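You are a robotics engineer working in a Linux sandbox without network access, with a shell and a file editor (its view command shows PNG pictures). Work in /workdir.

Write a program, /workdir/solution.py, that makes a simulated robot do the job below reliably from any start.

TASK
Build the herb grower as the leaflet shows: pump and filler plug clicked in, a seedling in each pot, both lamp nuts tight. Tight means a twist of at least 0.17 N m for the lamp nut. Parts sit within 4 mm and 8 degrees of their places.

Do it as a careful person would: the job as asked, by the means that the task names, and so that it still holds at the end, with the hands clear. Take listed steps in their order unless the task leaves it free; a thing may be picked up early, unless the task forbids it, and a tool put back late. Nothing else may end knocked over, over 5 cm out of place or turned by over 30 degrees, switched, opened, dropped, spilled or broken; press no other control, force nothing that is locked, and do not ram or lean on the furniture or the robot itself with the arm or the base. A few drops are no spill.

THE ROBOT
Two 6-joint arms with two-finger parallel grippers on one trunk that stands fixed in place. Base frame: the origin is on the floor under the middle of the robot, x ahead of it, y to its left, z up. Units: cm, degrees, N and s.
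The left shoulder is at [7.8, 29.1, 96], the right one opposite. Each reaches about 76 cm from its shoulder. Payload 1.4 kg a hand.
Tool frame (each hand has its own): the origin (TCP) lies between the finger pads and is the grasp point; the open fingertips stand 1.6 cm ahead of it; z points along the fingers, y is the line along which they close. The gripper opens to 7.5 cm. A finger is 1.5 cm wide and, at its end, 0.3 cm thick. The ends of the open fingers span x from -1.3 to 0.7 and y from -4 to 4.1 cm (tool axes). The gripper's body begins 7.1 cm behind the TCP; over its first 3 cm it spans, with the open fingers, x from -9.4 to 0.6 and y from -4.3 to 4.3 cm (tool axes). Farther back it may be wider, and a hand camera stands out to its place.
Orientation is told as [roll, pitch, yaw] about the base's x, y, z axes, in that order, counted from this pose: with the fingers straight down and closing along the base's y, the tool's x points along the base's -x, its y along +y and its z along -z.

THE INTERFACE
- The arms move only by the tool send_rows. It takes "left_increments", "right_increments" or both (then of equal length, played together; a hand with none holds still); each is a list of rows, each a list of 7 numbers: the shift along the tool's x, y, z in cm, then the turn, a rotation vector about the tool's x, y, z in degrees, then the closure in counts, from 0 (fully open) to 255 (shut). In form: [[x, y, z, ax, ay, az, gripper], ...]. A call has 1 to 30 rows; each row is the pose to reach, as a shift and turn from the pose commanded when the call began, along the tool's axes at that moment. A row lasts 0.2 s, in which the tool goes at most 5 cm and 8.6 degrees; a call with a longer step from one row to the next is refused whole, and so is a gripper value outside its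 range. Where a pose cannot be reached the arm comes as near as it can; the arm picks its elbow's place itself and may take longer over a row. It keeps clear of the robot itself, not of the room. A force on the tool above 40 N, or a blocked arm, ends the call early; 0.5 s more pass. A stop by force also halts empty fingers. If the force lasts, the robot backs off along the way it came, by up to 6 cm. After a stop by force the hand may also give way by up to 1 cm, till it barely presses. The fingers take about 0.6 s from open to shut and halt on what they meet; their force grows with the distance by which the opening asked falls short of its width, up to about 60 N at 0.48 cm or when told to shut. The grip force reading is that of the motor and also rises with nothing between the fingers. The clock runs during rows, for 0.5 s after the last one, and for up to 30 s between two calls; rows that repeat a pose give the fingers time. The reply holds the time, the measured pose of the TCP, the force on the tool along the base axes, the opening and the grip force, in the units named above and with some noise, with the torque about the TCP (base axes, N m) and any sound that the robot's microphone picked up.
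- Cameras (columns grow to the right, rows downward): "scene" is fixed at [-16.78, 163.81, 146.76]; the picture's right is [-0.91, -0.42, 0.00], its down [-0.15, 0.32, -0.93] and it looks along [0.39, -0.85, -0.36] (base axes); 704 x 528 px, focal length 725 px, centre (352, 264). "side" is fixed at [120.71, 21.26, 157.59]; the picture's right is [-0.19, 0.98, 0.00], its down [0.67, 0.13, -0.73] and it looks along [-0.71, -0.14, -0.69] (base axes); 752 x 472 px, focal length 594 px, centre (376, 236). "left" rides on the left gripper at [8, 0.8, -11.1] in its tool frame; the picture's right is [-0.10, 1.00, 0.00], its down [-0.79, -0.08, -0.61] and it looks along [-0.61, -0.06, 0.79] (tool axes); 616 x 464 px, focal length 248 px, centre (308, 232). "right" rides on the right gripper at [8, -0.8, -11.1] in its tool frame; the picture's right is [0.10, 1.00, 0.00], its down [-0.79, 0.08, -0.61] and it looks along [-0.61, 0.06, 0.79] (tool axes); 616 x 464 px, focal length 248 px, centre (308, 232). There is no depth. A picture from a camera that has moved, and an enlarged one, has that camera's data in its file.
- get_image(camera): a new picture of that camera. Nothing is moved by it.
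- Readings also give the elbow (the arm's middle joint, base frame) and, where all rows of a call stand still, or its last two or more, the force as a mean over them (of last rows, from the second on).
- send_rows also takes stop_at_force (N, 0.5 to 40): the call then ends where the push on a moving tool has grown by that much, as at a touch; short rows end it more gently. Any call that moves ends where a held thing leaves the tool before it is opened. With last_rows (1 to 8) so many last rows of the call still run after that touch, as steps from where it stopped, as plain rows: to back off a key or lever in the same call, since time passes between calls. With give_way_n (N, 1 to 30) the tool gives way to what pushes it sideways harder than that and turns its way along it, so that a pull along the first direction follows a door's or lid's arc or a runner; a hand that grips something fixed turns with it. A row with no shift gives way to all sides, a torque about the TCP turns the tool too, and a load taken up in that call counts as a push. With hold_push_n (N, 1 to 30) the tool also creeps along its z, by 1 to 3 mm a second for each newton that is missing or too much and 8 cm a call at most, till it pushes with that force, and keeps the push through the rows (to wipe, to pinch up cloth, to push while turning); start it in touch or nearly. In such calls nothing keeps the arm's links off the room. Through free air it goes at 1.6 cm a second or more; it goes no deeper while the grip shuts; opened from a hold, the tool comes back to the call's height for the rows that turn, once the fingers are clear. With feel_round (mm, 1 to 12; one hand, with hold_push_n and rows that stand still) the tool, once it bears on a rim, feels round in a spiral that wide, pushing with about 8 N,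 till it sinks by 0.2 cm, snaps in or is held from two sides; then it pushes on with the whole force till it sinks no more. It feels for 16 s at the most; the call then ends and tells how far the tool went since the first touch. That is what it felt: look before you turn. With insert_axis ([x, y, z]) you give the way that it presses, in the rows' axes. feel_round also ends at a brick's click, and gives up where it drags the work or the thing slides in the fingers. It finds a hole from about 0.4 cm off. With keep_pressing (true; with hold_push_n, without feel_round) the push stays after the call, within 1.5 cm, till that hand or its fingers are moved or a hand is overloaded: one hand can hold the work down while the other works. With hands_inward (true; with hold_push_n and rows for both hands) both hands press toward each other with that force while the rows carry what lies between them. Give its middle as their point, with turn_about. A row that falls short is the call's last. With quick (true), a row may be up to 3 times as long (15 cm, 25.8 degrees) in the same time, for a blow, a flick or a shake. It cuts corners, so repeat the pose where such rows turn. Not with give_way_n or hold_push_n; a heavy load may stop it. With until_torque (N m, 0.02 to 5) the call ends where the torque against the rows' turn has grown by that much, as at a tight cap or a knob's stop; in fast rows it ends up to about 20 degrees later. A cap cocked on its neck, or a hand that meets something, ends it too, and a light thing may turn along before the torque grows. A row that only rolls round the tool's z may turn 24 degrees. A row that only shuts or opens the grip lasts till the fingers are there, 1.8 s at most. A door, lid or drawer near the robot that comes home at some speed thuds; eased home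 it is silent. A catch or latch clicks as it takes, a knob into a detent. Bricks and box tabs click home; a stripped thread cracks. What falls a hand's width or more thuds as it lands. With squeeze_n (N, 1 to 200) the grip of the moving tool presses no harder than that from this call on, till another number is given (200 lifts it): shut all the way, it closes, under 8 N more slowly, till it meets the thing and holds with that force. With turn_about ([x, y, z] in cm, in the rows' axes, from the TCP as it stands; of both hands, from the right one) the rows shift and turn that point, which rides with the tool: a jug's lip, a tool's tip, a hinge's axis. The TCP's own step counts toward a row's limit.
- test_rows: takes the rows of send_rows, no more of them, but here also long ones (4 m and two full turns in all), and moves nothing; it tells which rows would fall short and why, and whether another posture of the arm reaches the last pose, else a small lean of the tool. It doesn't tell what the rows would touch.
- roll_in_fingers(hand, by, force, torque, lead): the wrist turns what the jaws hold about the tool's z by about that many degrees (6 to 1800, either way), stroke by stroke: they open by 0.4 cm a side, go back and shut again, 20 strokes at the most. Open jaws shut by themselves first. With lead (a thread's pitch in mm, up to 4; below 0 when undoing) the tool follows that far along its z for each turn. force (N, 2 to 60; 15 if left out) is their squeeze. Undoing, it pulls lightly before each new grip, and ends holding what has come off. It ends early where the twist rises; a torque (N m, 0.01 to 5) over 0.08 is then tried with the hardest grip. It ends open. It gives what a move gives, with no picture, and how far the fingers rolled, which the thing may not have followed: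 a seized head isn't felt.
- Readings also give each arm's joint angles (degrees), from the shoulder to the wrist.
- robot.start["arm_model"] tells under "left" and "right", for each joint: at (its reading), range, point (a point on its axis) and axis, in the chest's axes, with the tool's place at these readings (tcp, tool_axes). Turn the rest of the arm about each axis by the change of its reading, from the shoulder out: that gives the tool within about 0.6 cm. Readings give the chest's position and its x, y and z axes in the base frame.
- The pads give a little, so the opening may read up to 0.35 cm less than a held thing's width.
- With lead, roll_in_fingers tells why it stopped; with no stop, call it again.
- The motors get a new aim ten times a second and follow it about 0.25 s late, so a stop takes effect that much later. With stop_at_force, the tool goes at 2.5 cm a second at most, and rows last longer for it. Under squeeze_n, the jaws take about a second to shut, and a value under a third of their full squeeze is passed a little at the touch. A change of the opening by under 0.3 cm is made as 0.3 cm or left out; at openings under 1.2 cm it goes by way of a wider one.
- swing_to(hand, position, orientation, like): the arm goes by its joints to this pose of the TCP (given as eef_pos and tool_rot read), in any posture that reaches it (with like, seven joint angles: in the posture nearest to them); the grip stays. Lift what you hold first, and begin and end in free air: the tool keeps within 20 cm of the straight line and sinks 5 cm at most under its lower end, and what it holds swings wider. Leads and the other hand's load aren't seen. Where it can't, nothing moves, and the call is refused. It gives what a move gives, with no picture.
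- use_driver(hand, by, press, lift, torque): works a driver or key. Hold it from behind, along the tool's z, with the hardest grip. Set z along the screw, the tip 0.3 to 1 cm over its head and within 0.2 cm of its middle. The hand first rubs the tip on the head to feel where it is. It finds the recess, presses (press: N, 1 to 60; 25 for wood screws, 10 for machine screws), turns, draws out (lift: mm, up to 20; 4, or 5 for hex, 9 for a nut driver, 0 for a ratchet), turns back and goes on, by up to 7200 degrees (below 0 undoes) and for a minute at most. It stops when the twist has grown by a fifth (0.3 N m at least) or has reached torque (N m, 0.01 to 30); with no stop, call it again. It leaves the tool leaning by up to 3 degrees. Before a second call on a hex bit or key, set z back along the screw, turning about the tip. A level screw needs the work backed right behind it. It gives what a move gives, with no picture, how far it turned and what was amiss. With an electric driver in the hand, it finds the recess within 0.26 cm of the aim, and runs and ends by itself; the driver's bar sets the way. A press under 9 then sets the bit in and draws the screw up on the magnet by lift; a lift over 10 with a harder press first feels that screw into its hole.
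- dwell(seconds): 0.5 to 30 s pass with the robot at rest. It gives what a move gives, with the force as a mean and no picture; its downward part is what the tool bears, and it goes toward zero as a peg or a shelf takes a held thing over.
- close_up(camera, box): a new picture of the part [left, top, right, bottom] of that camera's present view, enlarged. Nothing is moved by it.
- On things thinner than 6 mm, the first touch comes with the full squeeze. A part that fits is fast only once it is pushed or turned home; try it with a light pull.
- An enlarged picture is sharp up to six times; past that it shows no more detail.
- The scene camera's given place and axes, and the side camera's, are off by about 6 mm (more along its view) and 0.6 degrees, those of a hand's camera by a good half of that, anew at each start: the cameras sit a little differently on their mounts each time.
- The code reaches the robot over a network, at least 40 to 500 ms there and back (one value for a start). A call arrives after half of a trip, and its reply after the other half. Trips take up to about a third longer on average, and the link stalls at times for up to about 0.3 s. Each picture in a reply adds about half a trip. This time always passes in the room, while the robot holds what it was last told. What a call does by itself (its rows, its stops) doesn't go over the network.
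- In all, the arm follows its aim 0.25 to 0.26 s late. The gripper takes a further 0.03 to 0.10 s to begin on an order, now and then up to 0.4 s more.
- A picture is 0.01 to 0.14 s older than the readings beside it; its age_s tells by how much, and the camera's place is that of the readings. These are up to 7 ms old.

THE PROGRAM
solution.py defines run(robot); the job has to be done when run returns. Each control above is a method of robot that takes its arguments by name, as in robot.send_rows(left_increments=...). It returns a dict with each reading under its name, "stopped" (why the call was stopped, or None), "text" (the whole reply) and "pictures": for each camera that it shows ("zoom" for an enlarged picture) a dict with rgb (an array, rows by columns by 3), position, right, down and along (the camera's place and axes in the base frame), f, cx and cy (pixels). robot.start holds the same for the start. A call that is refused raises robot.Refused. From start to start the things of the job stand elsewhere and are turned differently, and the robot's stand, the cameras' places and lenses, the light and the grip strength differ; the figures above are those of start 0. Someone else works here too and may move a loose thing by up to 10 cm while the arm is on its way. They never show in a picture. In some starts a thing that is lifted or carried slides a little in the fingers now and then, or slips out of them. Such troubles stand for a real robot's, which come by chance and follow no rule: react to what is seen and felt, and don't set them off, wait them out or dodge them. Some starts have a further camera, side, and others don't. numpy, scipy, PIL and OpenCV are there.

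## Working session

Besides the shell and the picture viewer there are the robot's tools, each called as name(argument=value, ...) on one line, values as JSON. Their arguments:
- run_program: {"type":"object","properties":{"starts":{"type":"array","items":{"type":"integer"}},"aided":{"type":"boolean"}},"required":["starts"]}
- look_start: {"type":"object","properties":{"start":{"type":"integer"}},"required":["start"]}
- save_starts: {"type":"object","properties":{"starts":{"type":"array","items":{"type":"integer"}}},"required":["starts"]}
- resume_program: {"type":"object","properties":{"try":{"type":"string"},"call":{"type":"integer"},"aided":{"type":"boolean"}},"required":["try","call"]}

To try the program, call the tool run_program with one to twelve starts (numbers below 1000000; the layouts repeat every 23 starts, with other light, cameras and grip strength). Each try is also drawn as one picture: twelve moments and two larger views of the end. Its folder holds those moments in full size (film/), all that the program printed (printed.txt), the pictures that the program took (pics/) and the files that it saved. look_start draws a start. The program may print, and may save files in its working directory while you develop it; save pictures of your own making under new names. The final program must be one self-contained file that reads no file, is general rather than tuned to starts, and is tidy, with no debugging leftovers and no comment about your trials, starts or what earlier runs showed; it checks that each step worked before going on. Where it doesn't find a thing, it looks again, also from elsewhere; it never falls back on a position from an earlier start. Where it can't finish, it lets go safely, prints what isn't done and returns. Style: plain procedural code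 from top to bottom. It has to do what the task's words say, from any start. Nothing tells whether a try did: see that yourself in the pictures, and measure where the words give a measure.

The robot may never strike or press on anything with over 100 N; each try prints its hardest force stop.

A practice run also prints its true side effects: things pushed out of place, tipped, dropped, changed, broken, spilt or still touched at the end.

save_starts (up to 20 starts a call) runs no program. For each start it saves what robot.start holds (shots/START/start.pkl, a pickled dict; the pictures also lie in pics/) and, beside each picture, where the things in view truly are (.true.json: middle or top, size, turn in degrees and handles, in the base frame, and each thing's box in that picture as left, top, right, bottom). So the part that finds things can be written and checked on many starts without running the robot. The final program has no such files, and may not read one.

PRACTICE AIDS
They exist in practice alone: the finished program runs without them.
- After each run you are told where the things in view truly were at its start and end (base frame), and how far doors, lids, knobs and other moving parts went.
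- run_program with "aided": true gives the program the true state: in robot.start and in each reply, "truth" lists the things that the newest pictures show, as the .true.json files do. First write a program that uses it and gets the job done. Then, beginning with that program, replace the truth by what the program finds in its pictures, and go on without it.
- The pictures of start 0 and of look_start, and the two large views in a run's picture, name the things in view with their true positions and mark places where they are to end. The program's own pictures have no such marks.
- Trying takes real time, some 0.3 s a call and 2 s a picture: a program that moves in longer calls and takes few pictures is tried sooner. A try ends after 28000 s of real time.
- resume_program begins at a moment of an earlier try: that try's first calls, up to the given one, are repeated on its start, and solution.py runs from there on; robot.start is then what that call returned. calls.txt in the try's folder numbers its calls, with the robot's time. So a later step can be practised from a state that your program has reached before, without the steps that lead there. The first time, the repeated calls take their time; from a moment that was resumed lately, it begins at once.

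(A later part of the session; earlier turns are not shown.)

```bash
cd /workdir && cat src/seat.py src/job.py
```

```text
# ---------------------------------------------------------------- putting parts on their seats

def dip(hand, poses):
    """Rise to the first of some poses and come down through the rest, each joint from the same side every time."""
    path = path_through(hand, [led(hand, T) for T in poses])
    wound = path[0] + np.where(path[0] > path[-1] - 0.02, STICKING, -STICKING)
    follow(hand, [wound] * 3 + path)
    return miss_of(hand, poses[-1])


def find_mouth(hand, key, host, mouth, turned):
    """Tap a point of the load round the mouth of its seat, a point of the host, and yield each time it drops in.

    `turned` gives the load's rotation for each height of that point over the mouth. Where a part drops in by little,
    the height of the rim is first felt beside the mouth. If the first taps fail, the other camera comes to look crosswise."""
    arm, body = ARMS[hand], ARMS[hand]["load"]
    shallow = body["kind"] in ("pump", "plug", "nut")

    def poses(heights, aside):
        return [pose(apply(host["T"], mouth) + aside + h * UP, turned(h)) @ pose(-key) @ inv(arm["grasp"]) for h in heights]

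    def tap(aside):
        """Touch down beside the mouth's middle and bear on it. Gives the height reached."""
        dip(hand, poses([1.2, 0.8, 0.5, 0.3, 0.15, 0], aside))
        astray = apply(body["T"], key) - apply(host["T"], mouth) - aside
        path = path_through(hand, [led(hand, T) for T in poses([-0.15, -0.3] if shallow else [-0.2, -0.4, -0.65], aside)])
        follow(hand, path + [path[-1] + bearing(hand, path[-1], apply(body["T"], key), -force * UP) for force in (1, 2)])
        say(' peck', aside[:2], 'touch', astray + aside, 'landed', apply(body["T"], key) - apply(host["T"], mouth), arm["force"])  # DEV
        arm["lead"][:2] -= 0.7 * astray[:2]
        return apply(body["T"], key)[2] - apply(host["T"], mouth)[2]
    glide(hand, *poses([1.6], 0))
    across = unit(arm["T"][:3, 1] * [1, 1, 0])
    along = np.cross(UP, across)
    for count in range(20):
        if count == 4:
            side = np.sign(across @ (ARM_BASE[other_of(hand)] - arm["T"][:3, 3]))
            aim(other_of(hand), apply(host["T"], mouth), 25, side * across + 0.6 * UP)
        if count % 4 == 0:
            for _ in range(3):
                before = arm["grasp"]
                arm["lead"] += np.clip(dip(hand, poses([1.6, 1.2, 0.9, 0.7, 0.55, 0.4], 0)), -1, 1) * [1, 1, 0, 1, 1, 1]
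                measure(hand, np.vstack([apply(host["T"], mouth), apply(body["T"], key) if key.any() else arm["T"][:3, 3]]), host)
                if max(np.divide(gap(before @ pose(key), arm["grasp"] @ pose(key)), (0.3, 2.5))) < 1:
                    break
            dropped = max(tap(0.5 * across), -0.22) - 0.18 if shallow else -0.55
        spiral = 0.12 * math.cos(2.4 * count) * along + 0.05 * math.sin(2.4 * count) * across
        if tap(math.sqrt(count) * (count % 4 > 0) * spiral) < dropped:
            park(other_of(hand))
            yield
    raise Trouble("the %s doesn't go into its seat" % body["kind"])


def lowered(hand, seat):
    """The tool's pose with its load let straight down to the height of a seat."""
    return shifted(ARMS[hand]["T"], (seat[2, 3] - ARMS[hand]["load"]["T"][2, 3]) * UP)


def entries(hand, host, seat):
    """Yield the tool's pose with its load right down, each time the load's foot has been got into its seat."""
    mouth = seat[:3, 3] + DEPTHS[ARMS[hand]["load"]["kind"]] * UP
    for _ in find_mouth(hand, np.zeros(3), host, mouth, lambda h: (host["T"] @ seat)[:3, :3]):
        yield lowered(hand, host["T"] @ seat)


def insert(hand, host, seat):
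    """Put a load into a close seat and push it down."""
    body, seat = ARMS[hand]["load"], offer(hand, seat, host)
    for T in entries(hand, host, seat):
        ARMS[hand]["lead"] /= 2
        glide(hand, T, 0.4)
        press(hand, T, body["T"][:3, 3], 7)
        if miss_of(hand, T)[2] > -0.3:
            break
    let_go(hand, rise_of(body["kind"], True), True)
    return seat


def clicks(hand, T, point):
    """Press ever harder on a point from a tool pose, and tell whether a click has been heard."""
    for force in (12, 22, 32):
        with contextlib.suppress(Trouble):
            press(hand, T, point, force)
        if JOB["clicked"]:
            return True
    return False


def snap_in(hand, host, seat):
    """Put the pump or the plug into its seat and press till it clicks: as it is held, or else with the fingertips on its top."""
    arm, body = ARMS[hand], ARMS[hand]["load"]
    kind, seat, JOB["clicked"] = body["kind"], offer(hand, seat, host), False
    for T in itertools.islice(entries(hand, host, seat), 2):
        if DEV.get('soft'): continue  # DEV
        if clicks(hand, T, body["T"][:3, 3]):
            break
    let_go(hand, rise_of(kind, True), True)
    if not JOB["clicked"]:
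        set_fingers(hand, 1.3)
        top, tips = apply(host["T"] @ seat, TOPS[kind] * UP), apply(arm["T"], TIP + PAD * UP)
        T = shifted(arm["T"], top - [*tips[:2, :2].mean(0), tips[:, 2].min()])
        home_in(hand, shifted(T, 0.9 * UP), 0.12)
        glide(hand, T, 0.3)
        clicks(hand, T, top)
        lift(hand, 4)
    if not JOB["clicked"]:
        body["square"] = False
        raise Trouble("the %s doesn't click in" % kind)
    body["fast"] = True
    return seat


def drop_in(hand, host, seat):
    """Lower a tapering load most of the way into its seat, and let it settle there."""
    arm, kind = ARMS[hand], ARMS[hand]["load"]["kind"]
    above = offer(hand, shifted(seat, FALLS[kind] * UP), host)
    deeper = GRIPS[kind][0][1] - apply(inv(arm["grasp"]), TIP + PAD * UP)[:, 2].min()
    T = shifted(host["T"] @ above @ inv(arm["grasp"]), np.clip(deeper, -0.4, 1.0) * UP)
    home_in(hand, shifted(T, (DEPTHS[kind] - FALLS[kind] + 0.4) * UP), 0.15)
    miss = glide(hand, T, 0.5)
    say('down', miss, ARMS[hand]["force"])  # DEV
    if miss[2] < -1.2:
        raise Trouble("the %s has met the rim of its seat" % kind)
    if miss[2] < -0.5:
        glide(hand, shifted(T, 0.5 * miss[:3]))
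    set_fingers(hand, opening_for(kind, True))
    if arm["width"] < opening_for(kind, True) - 0.3:
        shut_on(hand, kind)
        lift(hand, 0.8)
    let_go(hand, 4, True)
    return shifted(above, -FALLS[kind] * UP)


def leaning(tank, seat):
    """The pose in which the bar is let go: a little above its seat and leant toward the robot, which eases the reach."""
    return seat @ pose(0.4 * UP, turn([8 * np.sign(tank["T"][:2, 1] @ tank["T"][:2, 3]), 0, 0]))


def hang_bar(hand, tank, seat):
    """Thread the bar onto the stud next to the hand, with its other end raised, and then onto the other stud."""
    arm, tip = ARMS[hand], 17.15 * UP
    held = offer(hand, leaning(tank, seat), tank)
    keys = sorted(np.outer(SOCKETS, [1, 0, 0]), key=lambda key: np.linalg.norm(apply(arm["grasp"], key)))
    posts = [min(of_kind("post"), key=lambda post: math.dist(middle_of(post), apply(tank["T"] @ held, key))) for key in keys]

    def pitched(rise):
        return (tank["T"] @ held)[:3, :3] @ turn([0, -np.degrees(rise / (2 * keys[1][0])), 0])
    next(find_mouth(hand, keys[0], posts[0], tip, lambda h: pitched(2.2)))
    keep('first stud')  # DEV
    next(find_mouth(hand, keys[1], posts[1], tip, lambda h: pitched(h + 1.2)))
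    say('down', glide(hand, lowered(hand, tank["T"] @ held), 0.4), arm["force"])  # DEV
    glide(hand, lowered(hand, tank["T"] @ held), 0.4)
    let_go(hand, 4, True)
    return seat @ pose(R=turn([0, 0, 180 * (held[0, 0] < 0)]))


def check_seat(body, host, seat):
    """See that a part sits on its seat, or has clicked into it, and count it in with the grower. Else it is given up as lost."""
    body.pop("seat", None)
    body["T"] = host["T"] @ seat
    middle, views = middle_of(body), []
    for toward in (None, [-0.5, 0.4, 1], [-0.5, -0.4, 1]):
        hand = nearer_hand(middle)
        if toward is None:
            views += look(HANDS, corners_of(body), 2.5)
        else:
            park(other_of(hand))
            views += look([hand], corners_of(body), 2.5) if aim(hand, middle + 2 * UP, 25, toward) else []
        refit(views, [whole_grower()], (0.6, 0.3, 0.15), True)
        body["T"] = host["T"] @ seat
        refit(views, [alone(body, 0.2, 0.2, 0.15, 3, 3, 2), whole_grower()])
        off = inv(host["T"] @ seat) @ body["T"]
        shift = apply(off, body["shape"]["middle"]) - body["shape"]["middle"]
        say('seat', body["kind"], shift, turn_of(off))  # DEV
        upright = angle(off[:3, 2], UP) < 2.5 + 14 / body["shape"]["radius"]
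        if "fast" in body or (body["match"] > 0.45 and np.hypot(*shift[:2]) < 0.45 and shift[2] < 0.22 and upright):
            body["T"] = host["T"] @ seat @ pose(shift * [0.7, 0.7, 0] * ("fast" not in body), turn(turn_of(off) * UP))
            body["seat"] = inv(of_kind("tank")[0]["T"]) @ body["T"]
            return body
    lose(body)
    raise Trouble("the %s doesn't sit on its seat" % body["kind"])


# ---------------------------------------------------------------- screwing the nuts on

PITCH, THREAD = 0.1, 0.6  # a nut's way in a turn, and from the start of the thread down to the bar
SNUG, TIGHT = 0.17, 0.4  # twists as they are read, with the joints' friction in them


def arc_of(hand, centre, grasp):
    """The widest turn, clockwise from a first heading to a last, that a hand can make about a nut on its stud."""
    headings = np.arange(0, 360, 5)
    tools = np.array([pose(centre, turn(heading * UP)) for heading in headings]) @ inv(grasp)
    world = world_for(hand, *of_kind("nut", "post"))
    free = [np.all(leeway(q) > [8, 8, 14, 12, 12, 12]) and room_at(hand, q, 3.8, world) > 0.3 for q in joints_for(hand, tools)]
    runs = [list(run) for fits, run in itertools.groupby(range(2 * len(free)), lambda i: free[i % len(free)]) if fits]
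    widest = max(runs + [[0]], key=len)
    return 5 * widest[-1], 5 * widest[0]


def swing(hand, centre, grasp, first, last, push=0.0, step=17.0):
    """A path that turns a hand about a nut's axis while it bears down on it."""
    headings = np.linspace(first, last, math.ceil(abs(last - first) / step) + 1)
    return [q + bearing(hand, q, centre, -push * UP)
            for q in path_through(hand, [pose(centre, turn(heading * UP)) @ inv(grasp) for heading in headings])]


def stroke(hand, width, path, squeeze=200):
    """Open or shut the fingers, then follow a path briskly."""
    ARMS[hand]["counts"] = counts_for(width)
    send({hand: [ARMS[hand]["command"]] + commands_for(hand, path)}, quick=True, squeeze_n=squeeze)


def start_nut(hand, post, seat):
    """Set a nut on its stud, from a heading at which the two cameras see it crosswise, and give it the first turn."""
    arm, nut = ARMS[hand], ARMS[hand]["load"]
    offer(hand, seat, post)
    mouth = seat[:3, 3] + DEPTHS["nut"] * UP
    first, last = arc_of(hand, apply(post["T"], mouth + 1.2 * UP), arm["grasp"])
    if first - last < 50:
        raise Trouble("the nut can't be turned as it is held")
    watched = unit((middle_of(post) - camera_now(other_of(hand))["eye"]["T"][:3, 3]) * [1, 1, 0])
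    first = max(range(first, last + 49, -5), key=lambda heading: min(abs(turn(heading * UP)[:, 1] @ watched), 0.7))
    go(hand, *path_through(hand, [pose(apply(post["T"], mouth + 1.6 * UP), turn(first * UP)) @ inv(arm["grasp"])]))
    next(find_mouth(hand, np.zeros(3), post, mouth, lambda h: turn(first * UP)))
    centre = nut["T"][:3, 3].copy()
    press(hand, arm["T"], centre, 6)
    follow(hand, swing(hand, centre, arm["grasp"], first, last, 3, 8))
    say('started', first - last, nut["T"][:3, 3] - centre, arm["force"], arm["moment"])  # DEV
    follow(hand, swing(hand, centre, arm["grasp"], last, last))
    let_go(hand, 2, True)
    return shifted(seat, THREAD * UP)


def tighten(hand, centre, grasp, first):
    """Turn a nut on by small steps with the hardest grip. Tells whether it got tight, and the heading reached."""
    shut_on(hand, "nut")
    twists = [0]
    for heading in np.arange(first, first - 50, -2.5):
        follow(hand, swing(hand, centre, grasp, heading, heading, 1))
        twists.append(ARMS[hand]["moment"][2])
        say('  twist', first - heading, ARMS[hand]["moment"], ARMS[hand]["force"], miss_of(hand, pose(centre, turn(heading * UP)) @ inv(grasp)))  # DEV
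        if min(twists[-2:]) > TIGHT or np.mean(twists[-7:]) > 0.85 * TIGHT:
            return True, heading
        if max(twists[-2:]) < SNUG and heading < first - 20:
            break
    return False, heading


def screw_down(nut, post, seat):
    """Run a started nut down with a grip so light that it slips when the nut is snug, then tighten it."""
    centre = middle_of(nut) - 0.5 * UP
    options = [(hand, inv(hold)) for hand in HANDS for hold in grasps_of("nut")[0] if 0.4 < hold[0, 2] < 0.8 and hold[2, 2] < 0]
    hand, grasp = max(options, key=lambda option: np.subtract(*arc_of(option[0], centre, option[1])))
    arm, (first, last) = ARMS[hand], arc_of(hand, centre, grasp)
    say('arc', hand, first, last, inv(grasp)[:3, 2])  # DEV
    heading, turned = (first + last) / 2, 0
    park(other_of(hand))
    hover(hand, pose(centre, turn(heading * UP)) @ inv(grasp), 2.5, 3.8)
    for count in itertools.count():
        if count % 5 == 0:
            views = look(HANDS, corners_of(nut), 4)
            refit(views, [whole_grower()], (0.6, 0.3, 0.15), True)
            refit(views, [alone(nut, 0.15, 0.15, 0.1, 0.5, 0.5, 0.5)])
            centre[:2] = middle_of(nut)[:2]
            say('nut height', (inv(post["T"] @ seat) @ nut["T"])[:3, 3], 'centre', centre)  # DEV
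            glide(hand, pose(centre, turn(heading * UP)) @ inv(grasp))
        stroke(hand, 3.8, swing(hand, centre, grasp, heading, first))
        stroke(hand, WIDTHS["nut"] - 1, swing(hand, centre, grasp, first, last, 3 if count < 3 else 1), 9)
        heading, turned = last, turned + first - last
        say('turned', turned, miss_of(hand, pose(centre, turn(last * UP)) @ inv(grasp)), arm["force"], arm["moment"], arm["width"])  # DEV
        if not grips(hand, "nut") or turned > 1.6 * 360 * THREAD / PITCH:
            set_fingers(hand, 3.8)
            del nut["seat"]
            nut["square"] = False
            raise Trouble("the nut doesn't run down its stud")
        sunk = min(PITCH * (first - last) / 360, centre[2] - (post["T"] @ seat)[2, 3] - 0.1)
        centre[2] -= sunk
        nut.update(T=shifted(nut["T"], -sunk * UP), seat=shifted(nut["seat"], -sunk * UP))
        if arm["moment"][2] > SNUG or turned > 360 * THREAD / PITCH:
            start = min(first, (first + last) / 2 + 15)
            stroke(hand, 3.8, swing(hand, centre, grasp, heading, start))
            tight, heading = tighten(hand, centre, grasp, start)
            if tight:
                break
        if count % 5 == 4:
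            set_fingers(hand, 3.8)
    set_fingers(hand, 3.8)
    lift(hand, 2.5)
    if (inv(post["T"] @ seat) @ nut["T"])[2, 3] > 0.35:
        raise Trouble("the nut has jammed above the bar")
    nut["fast"] = True


# ---------------------------------------------------------------- getting to know the table

def find_ground(views):
    points = calibrate(views)
    note(JOB["reply"])
    table = find_table(views, points)
    JOB["scene"] = of_kind("trunk") + [table, find_board(points, table)]
    learn_gains(views, JOB["wood"], WOOD_RGB, 35)
    JOB["scene"] += find_fittings(views)


def look_at(spot, toward=UP):
    """A view of a spot from about a direction, in a list that is empty if there is none to be had."""
    hand = nearer_hand(spot)
    park(other_of(hand))
    return [take(hand)] if aim(hand, spot, 23, toward) else []


def sweep(count):
    """Views of spots that zigzag along the mat."""
    spots = [(x, 8 * (-1) ** i - 3, JOB["mat"] + 5) for i, x in enumerate(np.linspace(-46, 46, count))]
    return [view for spot in apply(of_kind("mat")[0]["T"], spots) for view in look_at(spot)]


def get_to_know():
    """Learn the arms' faults and find everything, by a look round and then closer looks all over the mat."""
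    views = survey()
    find_ground(views)
    JOB["scene"].append(dict(of_kind("mat")[0], kind="unknown", shape=shape(solid(block(60, 25, JOB["mat"], JOB["mat"] + 7)))))
    views += sweep(14)
    find_ground(views)
    find_parts(views)
    if missing(COUNTS):
        views += sweep(11)
        find_parts(views)
    if missing(["tank"]):
        raise Trouble("the tank can't be found")
    of_kind("tank")[0].update(seat=pose(), fast=True)
    for hand in HANDS:
        face_tank(hand)
        park(hand)
    say('found', *['\n   %s m%.2f w%.2f %d %s' % (b["kind"], b["match"], b["weakest"], b["square"], truly(b, JOB["robot"].start.get("truth"))) for b in of_kind(*COUNTS)])  # DEV


def look_for(kind):
    """Look for a missing part: from several sides at the place where it was lost, then all over the mat."""
    wanted = len(missing([kind]))
    place = JOB["lost"].get(kind, middle_of(*of_kind("tank")))
    spot = np.r_[place[:2], JOB["mat"] + 5]
    views = [view for i in range(4) for view in look_at(spot, 1.8 * UP + turn([0, 0, 90 * i + 35 * JOB["attempt"]])[0])]
    for wider in (False, True):
        if len(missing([kind])) == wanted:
            views += sweep(9 + JOB["attempt"] % 4) if wider else []
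            find_parts(views)
        if len(missing([kind])) == wanted:
            find_fallen(views, kind, place)
    say('looked', len(views), 'missing', missing(COUNTS), JOB["scene"][-1]["kind"], truly(JOB["scene"][-1]))  # DEV
    if all("seat" in body for body in of_kind(kind)):
        raise Trouble("the %s can't be found" % kind)


def has_moved():
    """Whether the last views missed the plainest part of the grower: the deck once that is on, else the tank."""
    return is_gone(next(body for body in of_kind("deck") + of_kind("tank") if "seat" in body))


def find_grower(tank):
    """Find the grower after it has been moved, by fitting it from many poses round its last one."""
    for hand in HANDS:
        park(hand)
    last, results, views = tank["T"], [], look(JOB["lenses"], corners_of(tank), 13)
    for x, y, yaw in itertools.product(range(-8, 9, 4), range(-8, 9, 4), (-20, 0, 20)):
        tank["T"] = last @ pose([x, y, 0], turn(yaw * UP))
        refit(views, [whole_grower(20)], (3, 1.8, 1, 0.5, 0.25), True)
        results.append((sum(body["seen"] * body["weakest"] for body in grower()), tank["T"]))
    say('grower', *['%d %s' % (r[0], r[1][:2, 3]) for r in sorted(results, key=lambda r: -r[0])[:12]])  # DEV
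    tank["T"] = max(results, key=lambda result: result[0])[1]
    refit(views, [whole_grower()])
    if has_moved():
        tank["T"] = last
        whole_grower()
        raise Trouble("the tank can't be found")
    for hand in HANDS:
        face_tank(hand)


def watch_grower():
    """See that the grower stands where it did, and that no part has come off it."""
    tank = of_kind("tank")[0]
    views = look(HANDS, np.vstack([corners_of(body) for body in grower()]), 3)
    refit(views, [whole_grower()], (1.0, 0.5, 0.25), True)
    refit(views, [whole_grower()])
    say('WATCH', *['%s %d %.2f %.2f |' % (b["kind"], b["seen"], b["match"], b["weakest"]) for b in grower()])  # DEV
    if has_moved():
        find_grower(tank)
        return
    for body in [body for body in grower() if is_gone(body) and "fast" not in body]:
        check_seat(body, tank, body["seat"])


# ---------------------------------------------------------------- the job

# The leaflet's steps: the part, the part that takes it, its places along that part, its height on it and how it is put.
STEPS = (("pump", "tank", (0,), 0.77, snap_in), ("deck", "tank", (0,), 5.3, insert), ("plug", "deck", (0,), 2.47, snap_in),
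         ("pot", "deck", POT_HOLES, -2.15, drop_in), ("seedling", "pot", (0,), 0.33, drop_in),
         ("post", "tank", SOCKETS, 2.4, insert), ("bar", "tank", (0,), 17.35, hang_bar), ("nut", "post", (0,), 16.23, start_nut))


def part_on(kind, host, seat):
    """The part that has been put on a seat, or an empty one."""
    return next((body for body in of_kind(kind) if "seat" in body and gap(body["T"], host["T"] @ seat)[0] < 2), {})


def is_done(body):
    """Whether a part is on its seat and, if it is a nut, tight."""
    return "seat" in body and (body["kind"] != "nut" or "fast" in body)


def steps_left():
    """What is still to be done on the parts that are in place, in order. Of like seats, the farthest from their parts come first."""
    steps = []
    for kind, host_kind, places, height, put in STEPS:
        source = np.mean([middle_of(body) for body in of_kind(kind, "tank")], axis=0)
        seats = [(host, pose([x, 0, height])) for host in of_kind(host_kind) if "seat" in host for x in places]
        seats.sort(key=lambda pair: -math.dist((pair[0]["T"] @ pair[1])[:3, 3], source))
        steps += [(kind, host, seat, put) for host, seat in seats if not is_done(part_on(kind, host, seat))]
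    return steps


def recover():
    """Take stock after a trouble and draw the hands back."""
    for hand, arm in ARMS.items():
        if arm["load"]:
            ask("dwell", seconds=1)
            if not grips(hand, arm["load"]["kind"]):
                lose(arm["load"])
                let_go(hand, 0, False)
        if room_at(hand, arm["true"], arm["width"], world_for(hand), carried_by(hand)) < 2.5:
            lift(hand, 4)


def empty_hands(kept_kind=None):
    for hand, arm in ARMS.items():
        if arm["load"] and arm["load"]["kind"] != kept_kind:
            set_down_anywhere(hand)


def seat_part(kind, host, seat, put):
    """Fetch a part, put it on its seat and check it there. One that is still held is set down and taken anew every other time."""
    empty_hands(kind if JOB["attempt"] % 2 else None)
    hand = next((hand for hand in HANDS if ARMS[hand]["load"]), None)
    if not hand:
        if missing([kind]):
            look_for(kind)
        for body in of_kind(kind) if kind not in ("pump", "plug", "nut") else ():
            if "seat" not in body and gap(body["T"], host["T"] @ seat)[0] < 0.6 and body["T"][2, 2] > 0.98:
                return check_seat(body, host, seat)
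        if kind == "post":
            clear_site(host)
        hand = bring(kind, host["T"] @ (leaning(host, seat) if kind == "bar" else seat))
    keep('holding ' + kind)  # DEV
    return check_seat(ARMS[hand]["load"], host, put(hand, host, seat))


def build():
    """Go through the steps, trying again after whatever goes wrong."""
    for _ in range(60):
        try:
            keep('STEP')  # DEV
            if JOB["attempt"]:
                recover()
            watch_grower()
            if not steps_left():
                return
            kind, host, seat, put = steps_left()[0]
            body = part_on(kind, host, seat) or seat_part(kind, host, seat, put)
            if kind == "nut":
                screw_down(body, host, seat)
            JOB["attempt"] = 0
        except (Trouble, JOB["robot"].Refused) as trouble:
            say('TROUBLE', trouble)  # DEV
            print("Trouble:", trouble)
            JOB["attempt"] += 1
            if JOB["attempt"] == 8:
                raise
    raise Trouble("parts keep coming off")


def run(robot):
    resumed(robot)  # DEV
    begin(robot)
    try:
        get_to_know()
        build()
    except (Trouble, robot.Refused) as trouble:
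        undone = [kind for kind, *_ in STEPS if sum(map(is_done, of_kind(kind))) < COUNTS[kind]]
        print("Not done: %s, because %s." % (", ".join(undone), trouble))
    for action, *arguments in ((recover,), (empty_hands,), (park, "left"), (park, "right")):
        with contextlib.suppress(Trouble, robot.Refused):
            action(*arguments)
    say('END', len(steps_left())); final_truth()  # DEV
```

```bash
cd /workdir && cat src/plan.py
```

```text
# ---------------------------------------------------------------- keeping clear of things

CHANCE = np.random.default_rng(0)


def world_of(bodies, other_arm):
    return dict(bodies=bodies, skin=np.vstack([apply(body["T"], body["shape"]["skin"]) for body in bodies]), other=other_arm)


def world_for(hand, *but):
    """What an arm has to keep clear of: the scene and the other arm, less its own load and some bodies."""
    bodies = [body for body in JOB["scene"] if all(body is not other for other in (ARMS[hand]["load"], *but))]
    return world_of(bodies, robot_bodies(other_of(hand)))


def other_of(hand):
    return HANDS[hand == "left"]


def carried_by(hand):
    return ARMS[hand]["load"] and (ARMS[hand]["load"], ARMS[hand]["grasp"])


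def room_of(movers, world, most=2.5):
    """The least distance from some bodies to a world, told up to `most`."""
    points = np.vstack([apply(body["T"], body["shape"]["skin"]) for body in movers])
    near = world["skin"][np.all((world["skin"] > points.min(0) - most) & (world["skin"] < points.max(0) + most), axis=1)]
    least = clearances(points, world["bodies"], most).min()
    return min(least, clearances(near, movers, most).min()) if len(near) and least > 0 else least


def room_at(hand, q, width, world, carried=None, most=2.5):
    """How clear of a world an arm is, with a body and its place in the tool's frame if it carries one.

    The fingers, whose shape and place are known best, may come 0.4 cm nearer than the rest."""
    arm = arm_bodies(hand, q, width)
    load = [dict(carried[0], T=arm[0]["T"] @ carried[1])] if carried else []
    least = most
    for movers, grace in ((arm[:1] + load, 0), (arm[1:3], 0.4), (arm[5:], -0.5), (arm[4:5], -0.5)):
        least = min(least, room_of(movers, world, least - grace) + grace)
        if least < 0.4:
            return least
    points = np.vstack([apply(body["T"], body["shape"]["skin"][::3]) for body in arm + load])
    return clearances(points, world["other"], least + 5).min() - 5


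def raised(q, by):
    return np.clip(q + [0, -by, 0, 0.7 * by, 0, 0], np.minimum(q, JOINT_LOW + 8), np.maximum(q, JOINT_HIGH - 8))


def route(hand, goal, width):
    """A clear path of joint angles from where an arm is to a goal, where its fingers are to have a width, or None.

    Branches are grown from both ends till they meet."""
    arm, world = ARMS[hand], world_for(hand)
    ends, widths = [arm["true"], goal], [arm["width"], width]
    places = np.array([chain(hand, q)[0][:3, 3] for q in ends])
    rooms = np.array([room_at(hand, *end, world, carried_by(hand)) for end in zip(ends, widths)])

    def clear(q):
        distances = np.linalg.norm(places - chain(hand, q)[0][:3, 3], axis=1)
        needed = min(2.0, *(np.minimum(rooms, 0.7 * rooms) - 0.1 + 0.15 * distances))
        return room_at(hand, q, widths[distances.argmin()], world, carried_by(hand)) > needed

    def free(a, b):
        return all(map(clear, CHANCE.permutation(by_joints(hand, a, b, 1.5, 5))))
    trees = [[[end]] for end in ends]
    for count in range(1, 700):
        tree, other = trees[count % 2], trees[1 - count % 2]
        if count < 8:
            branch = [tree[0][0], raised(tree[0][0], (0, 6, 14, 26)[count // 2])]
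        else:
            stem, spread = tree[CHANCE.integers(len(tree), size=2).max()], CHANCE.uniform(2, 14)
            q = raised(stem[-1], spread) + CHANCE.normal(0, spread, 6) * [0.6, 0.6, 1, 1, 1.5, 2]
            branch = stem + [np.clip(q, np.minimum(stem[-1], JOINT_LOW + 12), np.maximum(stem[-1], JOINT_HIGH - 12))]
        if free(*branch[-2:]):
            tree.append(branch)
            for rest in sorted(other, key=lambda rest: np.linalg.norm(rest[-1] - branch[-1]))[:4]:
                if free(branch[-1], rest[-1]):
                    return shortened(hand, (branch + rest[::-1])[::1 - 2 * (count % 2)], free)
    return None


def shortened(hand, stops, free):
    """The path through some joint angles, leaving out those that it can freely do without."""
    path = []
    while len(stops) > 1:
        skip = next(i for i in range(len(stops) - 1, 0, -1) if i == 1 or free(stops[0], stops[i]))
        path, stops = path + by_joints(hand, stops[0], stops[skip]) + [stops[skip]], stops[skip:]
    return path


def path_through(hand, poses):
    path = [reach(hand, T, 0.5) for T in poses]
    if any(q is None for q in path):
        raise Trouble("a pose is out of the %s arm's reach" % hand)
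    return path


def strain(q):
    """A cost for joints that are near the ends of their ranges, endless beyond them."""
    spare = leeway(q)
    return np.where(spare.min(-1) > 3, (ramp(spare, np.array([10, 10, 30, 15, 15, 15]), 0) ** 2).sum(-1) * 4, np.inf)


def viewpoints(hand, point, distance, toward):
    """Joint angles from which a hand's camera has a free view of a point, from as near a direction as may be."""
    arm, world = ARMS[hand], world_for(hand)
    turns = np.array([tool_turn(*angles) for angles in
                      itertools.product(range(-180, 180, 15), range(-40, 61, 10), (-30, -15, 0, 15, 30))])
    poses = np.tile(np.eye(4), (len(turns), 1, 1))
    sight = turns @ unit([-0.3, 0, 1])
    poses[:, :3, :3], poses[:, :3, 3] = turns, point - distance * sight - turns @ arm["mount"][:3, 3]
    q = joints_for(hand, poses)
    cost = strain(q) + 8 * sight @ unit(toward) + np.abs(np.nan_to_num(q) - arm["true"]).max(1) / 150
    for i in np.argsort(cost)[:min(150, np.isfinite(cost).sum())]:
        free = cast(point - distance * sight[i], sight[i:i + 1], world["bodies"] + world["other"])[0][0] > distance - 3.5
        if free and reach(hand, poses[i]) is not None and room_at(hand, q[i], arm["width"], world, carried_by(hand)) > 2:
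            yield q[i]


def go(hand, goal, width=None):
    """Take an arm to some joint angles by a clear way. The fingers are given any new width half way there, in free air."""
    path = route(hand, goal, width or ARMS[hand]["width"])
    if path is None:
        dump_route(hand, goal)  # DEV
        raise Trouble("no clear way for the %s arm" % hand)
    if width:
        half = len(path) // 2
        follow(hand, path[:half])
        path, ARMS[hand]["counts"] = path[half:], counts_for(width)
    travel(hand, path)


def travel(hand, path):
    """Follow a path through free air, after which the tool has to stand near its command."""
    arm = ARMS[hand]
    arm["lead"] = np.zeros(6)
    follow(hand, path)
    if max(np.divide(gap(arm["command"], arm["read"]), (0.7, 2))) > 1:
        say('resync', gap(arm["command"], arm["read"]))  # DEV
        anchor(hand)


def park(hand):
    """Take an arm up and to its own side."""
    if abs(ARMS[hand]["true"] - parked(hand)).max() > 5:
        go(hand, parked(hand))


def parked(hand):
    return ARMS[hand].get("post", np.array([35 * SIDE[hand], -15, 100, 60, 0, 0]))


def face_tank(hand):
    """Choose the wrist angles with which a parked arm watches the tank."""
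    def cost(q):
        C = chain(hand, q)[0] @ ARMS[hand]["mount"]
        return angle(C[:3, :3] @ [0, -0.5, 1], middle_of(*of_kind("tank")) + 8 * UP - C[:3, 3]) + 0.3 * abs(q[4]) + 0.1 * abs(q[3] - 60)
    wrists = itertools.product(range(0, 81, 8), range(-64, 65, 8), range(-100, 101, 10))
    ARMS[hand]["post"] = min((np.r_[parked(hand)[:3], wrist] for wrist in wrists), key=cost)


def nearer_hand(point):
    return HANDS[int(point[1] < 0)]


def aim(hand, point, distance, toward=UP):
    """Bring a hand's camera to where it sees a point. Tells whether that could be done."""
    for q in itertools.islice(viewpoints(hand, point, distance, toward), 3):
        path = route(hand, q, ARMS[hand]["width"])
        if path:
            travel(hand, path)
            return True
    return False


# ---------------------------------------------------------------- choosing grasps and the way to a seat

# For each part: its width where it is gripped, the squeeze, the turn about its axis that changes nothing, the depth to
# which it goes into its seat, and the grips: place along its length, height of the fingertips on it and a cost.
WIDTHS = dict(pump=2.78, deck=2.98, plug=2.9, pot=4.58, seedling=2.98, post=1.38, bar=3.8, nut=2.36)
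SQUEEZES = dict(pump=200, deck=200, plug=200, pot=10, seedling=1, post=200, bar=200, nut=200)
SYMMETRY = dict(pump=15, deck=180, plug=15, pot=15, seedling=15, post=90, bar=180, nut=15)
DEPTHS = dict(pump=0.6, deck=0.7, plug=0.6, pot=3.2, seedling=4.0, post=3.15, bar=2.2, nut=0.9)
GRIPS = dict(pump=((0, 1.35, 0),), deck=((0, 1.3, 0),), plug=((0, 1.05, 0),), pot=((0, 3.1, 0),), seedling=((0, 3.7, 0),),
             post=((0, 12.5, 0), (0, 10, 0), (0, 7, 1), (0, 3.5, 2)), nut=((0, 0.2, 0),),
             bar=tuple((x, 0.2, x * x / 12) for x in (0, -3, 3, -6, 6, -9, 9, -13, 13)))
FALLS = dict(pot=0.5, seedling=1.25)
TOPS = dict(pump=3.95, plug=1.8)
PAD = 0.9
TIP = np.array([(-0.7, 0, 0.65), (0.4, 0, 0.65), (0.7, 0, -0.1), (-1.25, 0, -0.1)])


def grasps_of(kind):
    """Tool poses in a part's frame that hold it, and their costs."""
    headings = range(0, 180, 15) if kind == "deck" else (0,)
    tilts = range(-60, 61, 5) if kind in ("deck", "bar") else range(-135, 136, 5)
    grasps, costs = [], []
    for (x, tips, cost), heading, tilt in itertools.product(GRIPS[kind], headings, tilts):
        R = tool_turn(heading, tilt)
        if kind == "post":
            x = np.sign(tilt) * (0.42 - (np.sign(tilt) * TIP @ R[0]).max())
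        grasps.append(pose([x, 0, tips - (TIP @ R[2]).min()], R) @ pose([0, 0, -PAD]))
        costs.append(cost)
    return np.array(grasps), np.array(costs)


def spins_of(kind):
    return np.array([pose(R=turn([0, 0, a])) for a in range(0, 360, SYMMETRY[kind])])


def awkwardness(hand, tools):
    """A cost for tool poses that are strained, tilted or far off; endless where out of reach or in the table."""
    lowest = np.min([tools[..., 2, :] @ np.r_[corner, 1] for corner in PALM_CORNERS], axis=0)
    far = ramp(np.linalg.norm(tools[..., :2, 3] - ARM_BASE[hand][:2], axis=-1), 45, 80)
    return np.where(lowest > JOB["table"] + 0.5, strain(joints_for(hand, tools)) + 5 * far + 3 * (1 + tools[..., 2, 2]), np.inf)


def over(hand, T, rise):
    """The tool pose from which to come down on a pose: straight above it, or drawn in where that is out of reach."""
    inward = unit((ARM_BASE[hand] - T[:3, 3]) * [1, 1, 0])
    poses = (shifted(T, rise * (UP + slant * inward)) for slant in (0, 0.15, 0.3))
    return next((above for above in poses if reach(hand, above) is not None), None)


def hover(hand, T, rise, width=None):
    """Bring a hand over a pose, by a clear way."""
    above = over(hand, T, rise)
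    if above is None:
        raise Trouble("a pose is out of the %s arm's reach" % hand)
    go(hand, joints_for(hand, above), width)


def crowding(hand, T, rise, width, world):
    """A cost for how near the hand comes to things on its way down to a pose; endless where it can't get there."""
    above = over(hand, T, rise)
    rooms = []
    for share in (0, 1, 0.15, 0.35, 0.55, 0.78):
        q = None if above is None else reach(hand, between(T, above, share), 2)
        rooms.append(0 if q is None else room_at(hand, q, width, world, most=1.3 + (share == 1)))
        if rooms[-1] < 0.5 + 0.3 * (share == 1):
            return np.inf
    return 6 * (1.3 - min(rooms[1:])) + 2 * (1.3 - rooms[0]) + 3 * (2.3 - rooms[1])


def free_rests(body, count=200):
    """Poses in which a part could be put down for a while, on the mat or the table, well clear of edges and all else."""
    kind, mat = body["kind"], of_kind("mat")[0]
    rests = []
    tilts = [tilt for tilt in RESTS[kind] if tilt not in (45, 180)]
    for _ in range(60 * count):
        place = apply(mat["T"], CHANCE.uniform(-1, 1, 3) * [58, 22, 0] + JOB["table"] * UP)
        floor = "mat" if clearances(place[None], [mat])[0] < 0 else "table"
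        T = resting(kind, *place[:2], JOB[floor], CHANCE.choice(tilts + tilts[-1:]), CHANCE.uniform(0, 360))["T"]
        points = apply(T, body["shape"]["skin"])
        rim = cv2.convexHull(np.float32([apply(one["T"], one["shape"]["points"])[:, :2] for one in of_kind(floor)]))
        if all(cv2.pointPolygonTest(rim, point[:2], True) > (1 if floor == "mat" else 4) for point in points[::3]) and \
                clearances(points, [one for one in JOB["scene"] if one is not body and one["kind"] not in ("table", floor)], 1.6).min() > 1.5:
            rests.append(T)
            if len(rests) == count:
                break
    return rests


def plan_moves(body, seat, rests, start=None):
    """The cheapest way to get a part to its seat, by way of any of the rests, as (hand, tool pose, next rest) for the
    first move, with the cost of them all. The next rest is None if it goes straight there. Gives None if there is no way."""
    kind = body["kind"]
    grasps, costs = grasps_of(kind)
    stations = np.array([body["T"] if start is None else start, shifted(seat, FALLS.get(kind, 0) * UP)] + rests)
    tools = stations[:, None, None] @ spins_of(kind) @ grasps[:, None]
    table = np.stack([awkwardness(hand, tools) for hand in HANDS], 1) + costs[:, None]
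    if kind == "nut" and seat[2, 3] > JOB["table"] + 10:
        table[1, :, grasps[:, 2, :3] @ tool_turn(0, 45)[2] < 0.99] = np.inf
    tools = np.broadcast_to(tools[:, None], (*table.shape, 4, 4))
    checked, feared, worlds = np.zeros(table.shape, bool), 0, {}
    for count in range(3000):
        if count % 20 == 0:
            feared += 0.5
            table[~checked] += 0.5
            best = table.min(3).reshape(len(stations), -1)
        totals, trail = np.r_[0, np.full(len(stations) - 1, np.inf)], []
        for _ in range(4):
            holding = totals[:, None] + best
            arriving = holding.min(0) + best + 12
            totals = arriving.min(1)
            trail.append((totals[1], holding.argmin(0), arriving.argmin(1)))
        moves = int(np.argmin([total for total, _, _ in trail]))
        if np.isinf(trail[moves][0]):
            return None
        used, station = [], 1
        for _, sources, holds in trail[moves::-1]:
            used += [(station, holds[station]), (sources[holds[station]], holds[station])]
            station = used[-1][0]
        entries = [(n, *divmod(hold, len(grasps))) for n, hold in used]
        entries = [(*entry, table[entry].argmin()) for entry in entries]
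        doubtful = sorted(entry for entry in entries if not checked[entry])
        if not doubtful:
            if start is None and rests: print('   plan',kind,round(trail[moves][0],1),checked.sum(),*['\n      %s %s %s tilt %d th %d c%.1f %s'%(HANDS[e[1]][0],e[0],stations[e[0]][:3,3],angle(stations[e[0]][:3,2],UP),np.degrees(np.arctan2(-grasps[e[2]][2,0],-grasps[e[2]][2,2])),table[e],joints_for(HANDS[e[1]],tools[e]).round()) for e in entries[::-1]])  # DEV
            return HANDS[entries[-1][1]], tools[entries[-1]], stations[entries[-2][0]] if moves else None, trail[moves][0]
        n, h, k, _ = entry = doubtful[0]
        if (n, h) not in worlds:
            worlds[n, h] = world_with(HANDS[h], body, stations[n])
        table[entry] += crowding(HANDS[h], tools[entry], rise_of(kind, n == 1), opening_for(kind, n == 1), worlds[n, h]) - feared
        checked[entry], best[n, h * len(grasps) + k] = True, table[n, h, k].min()
    return None


def rise_of(kind, seated):
    return (6.5 if kind == "pump" else DEPTHS[kind] + 2) if seated else 5


def opening_for(kind, seated):
    return WIDTHS[kind] + (0.8 if seated else 1.5)


def world_with(hand, body, T):
    """The world as it would be with a part elsewhere and the other arm parked."""
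    bodies = [dict(other, T=T) if other is body else other for other in JOB["scene"]]
    return world_of(bodies, arm_bodies(other_of(hand), parked(other_of(hand)), 7.5))
```

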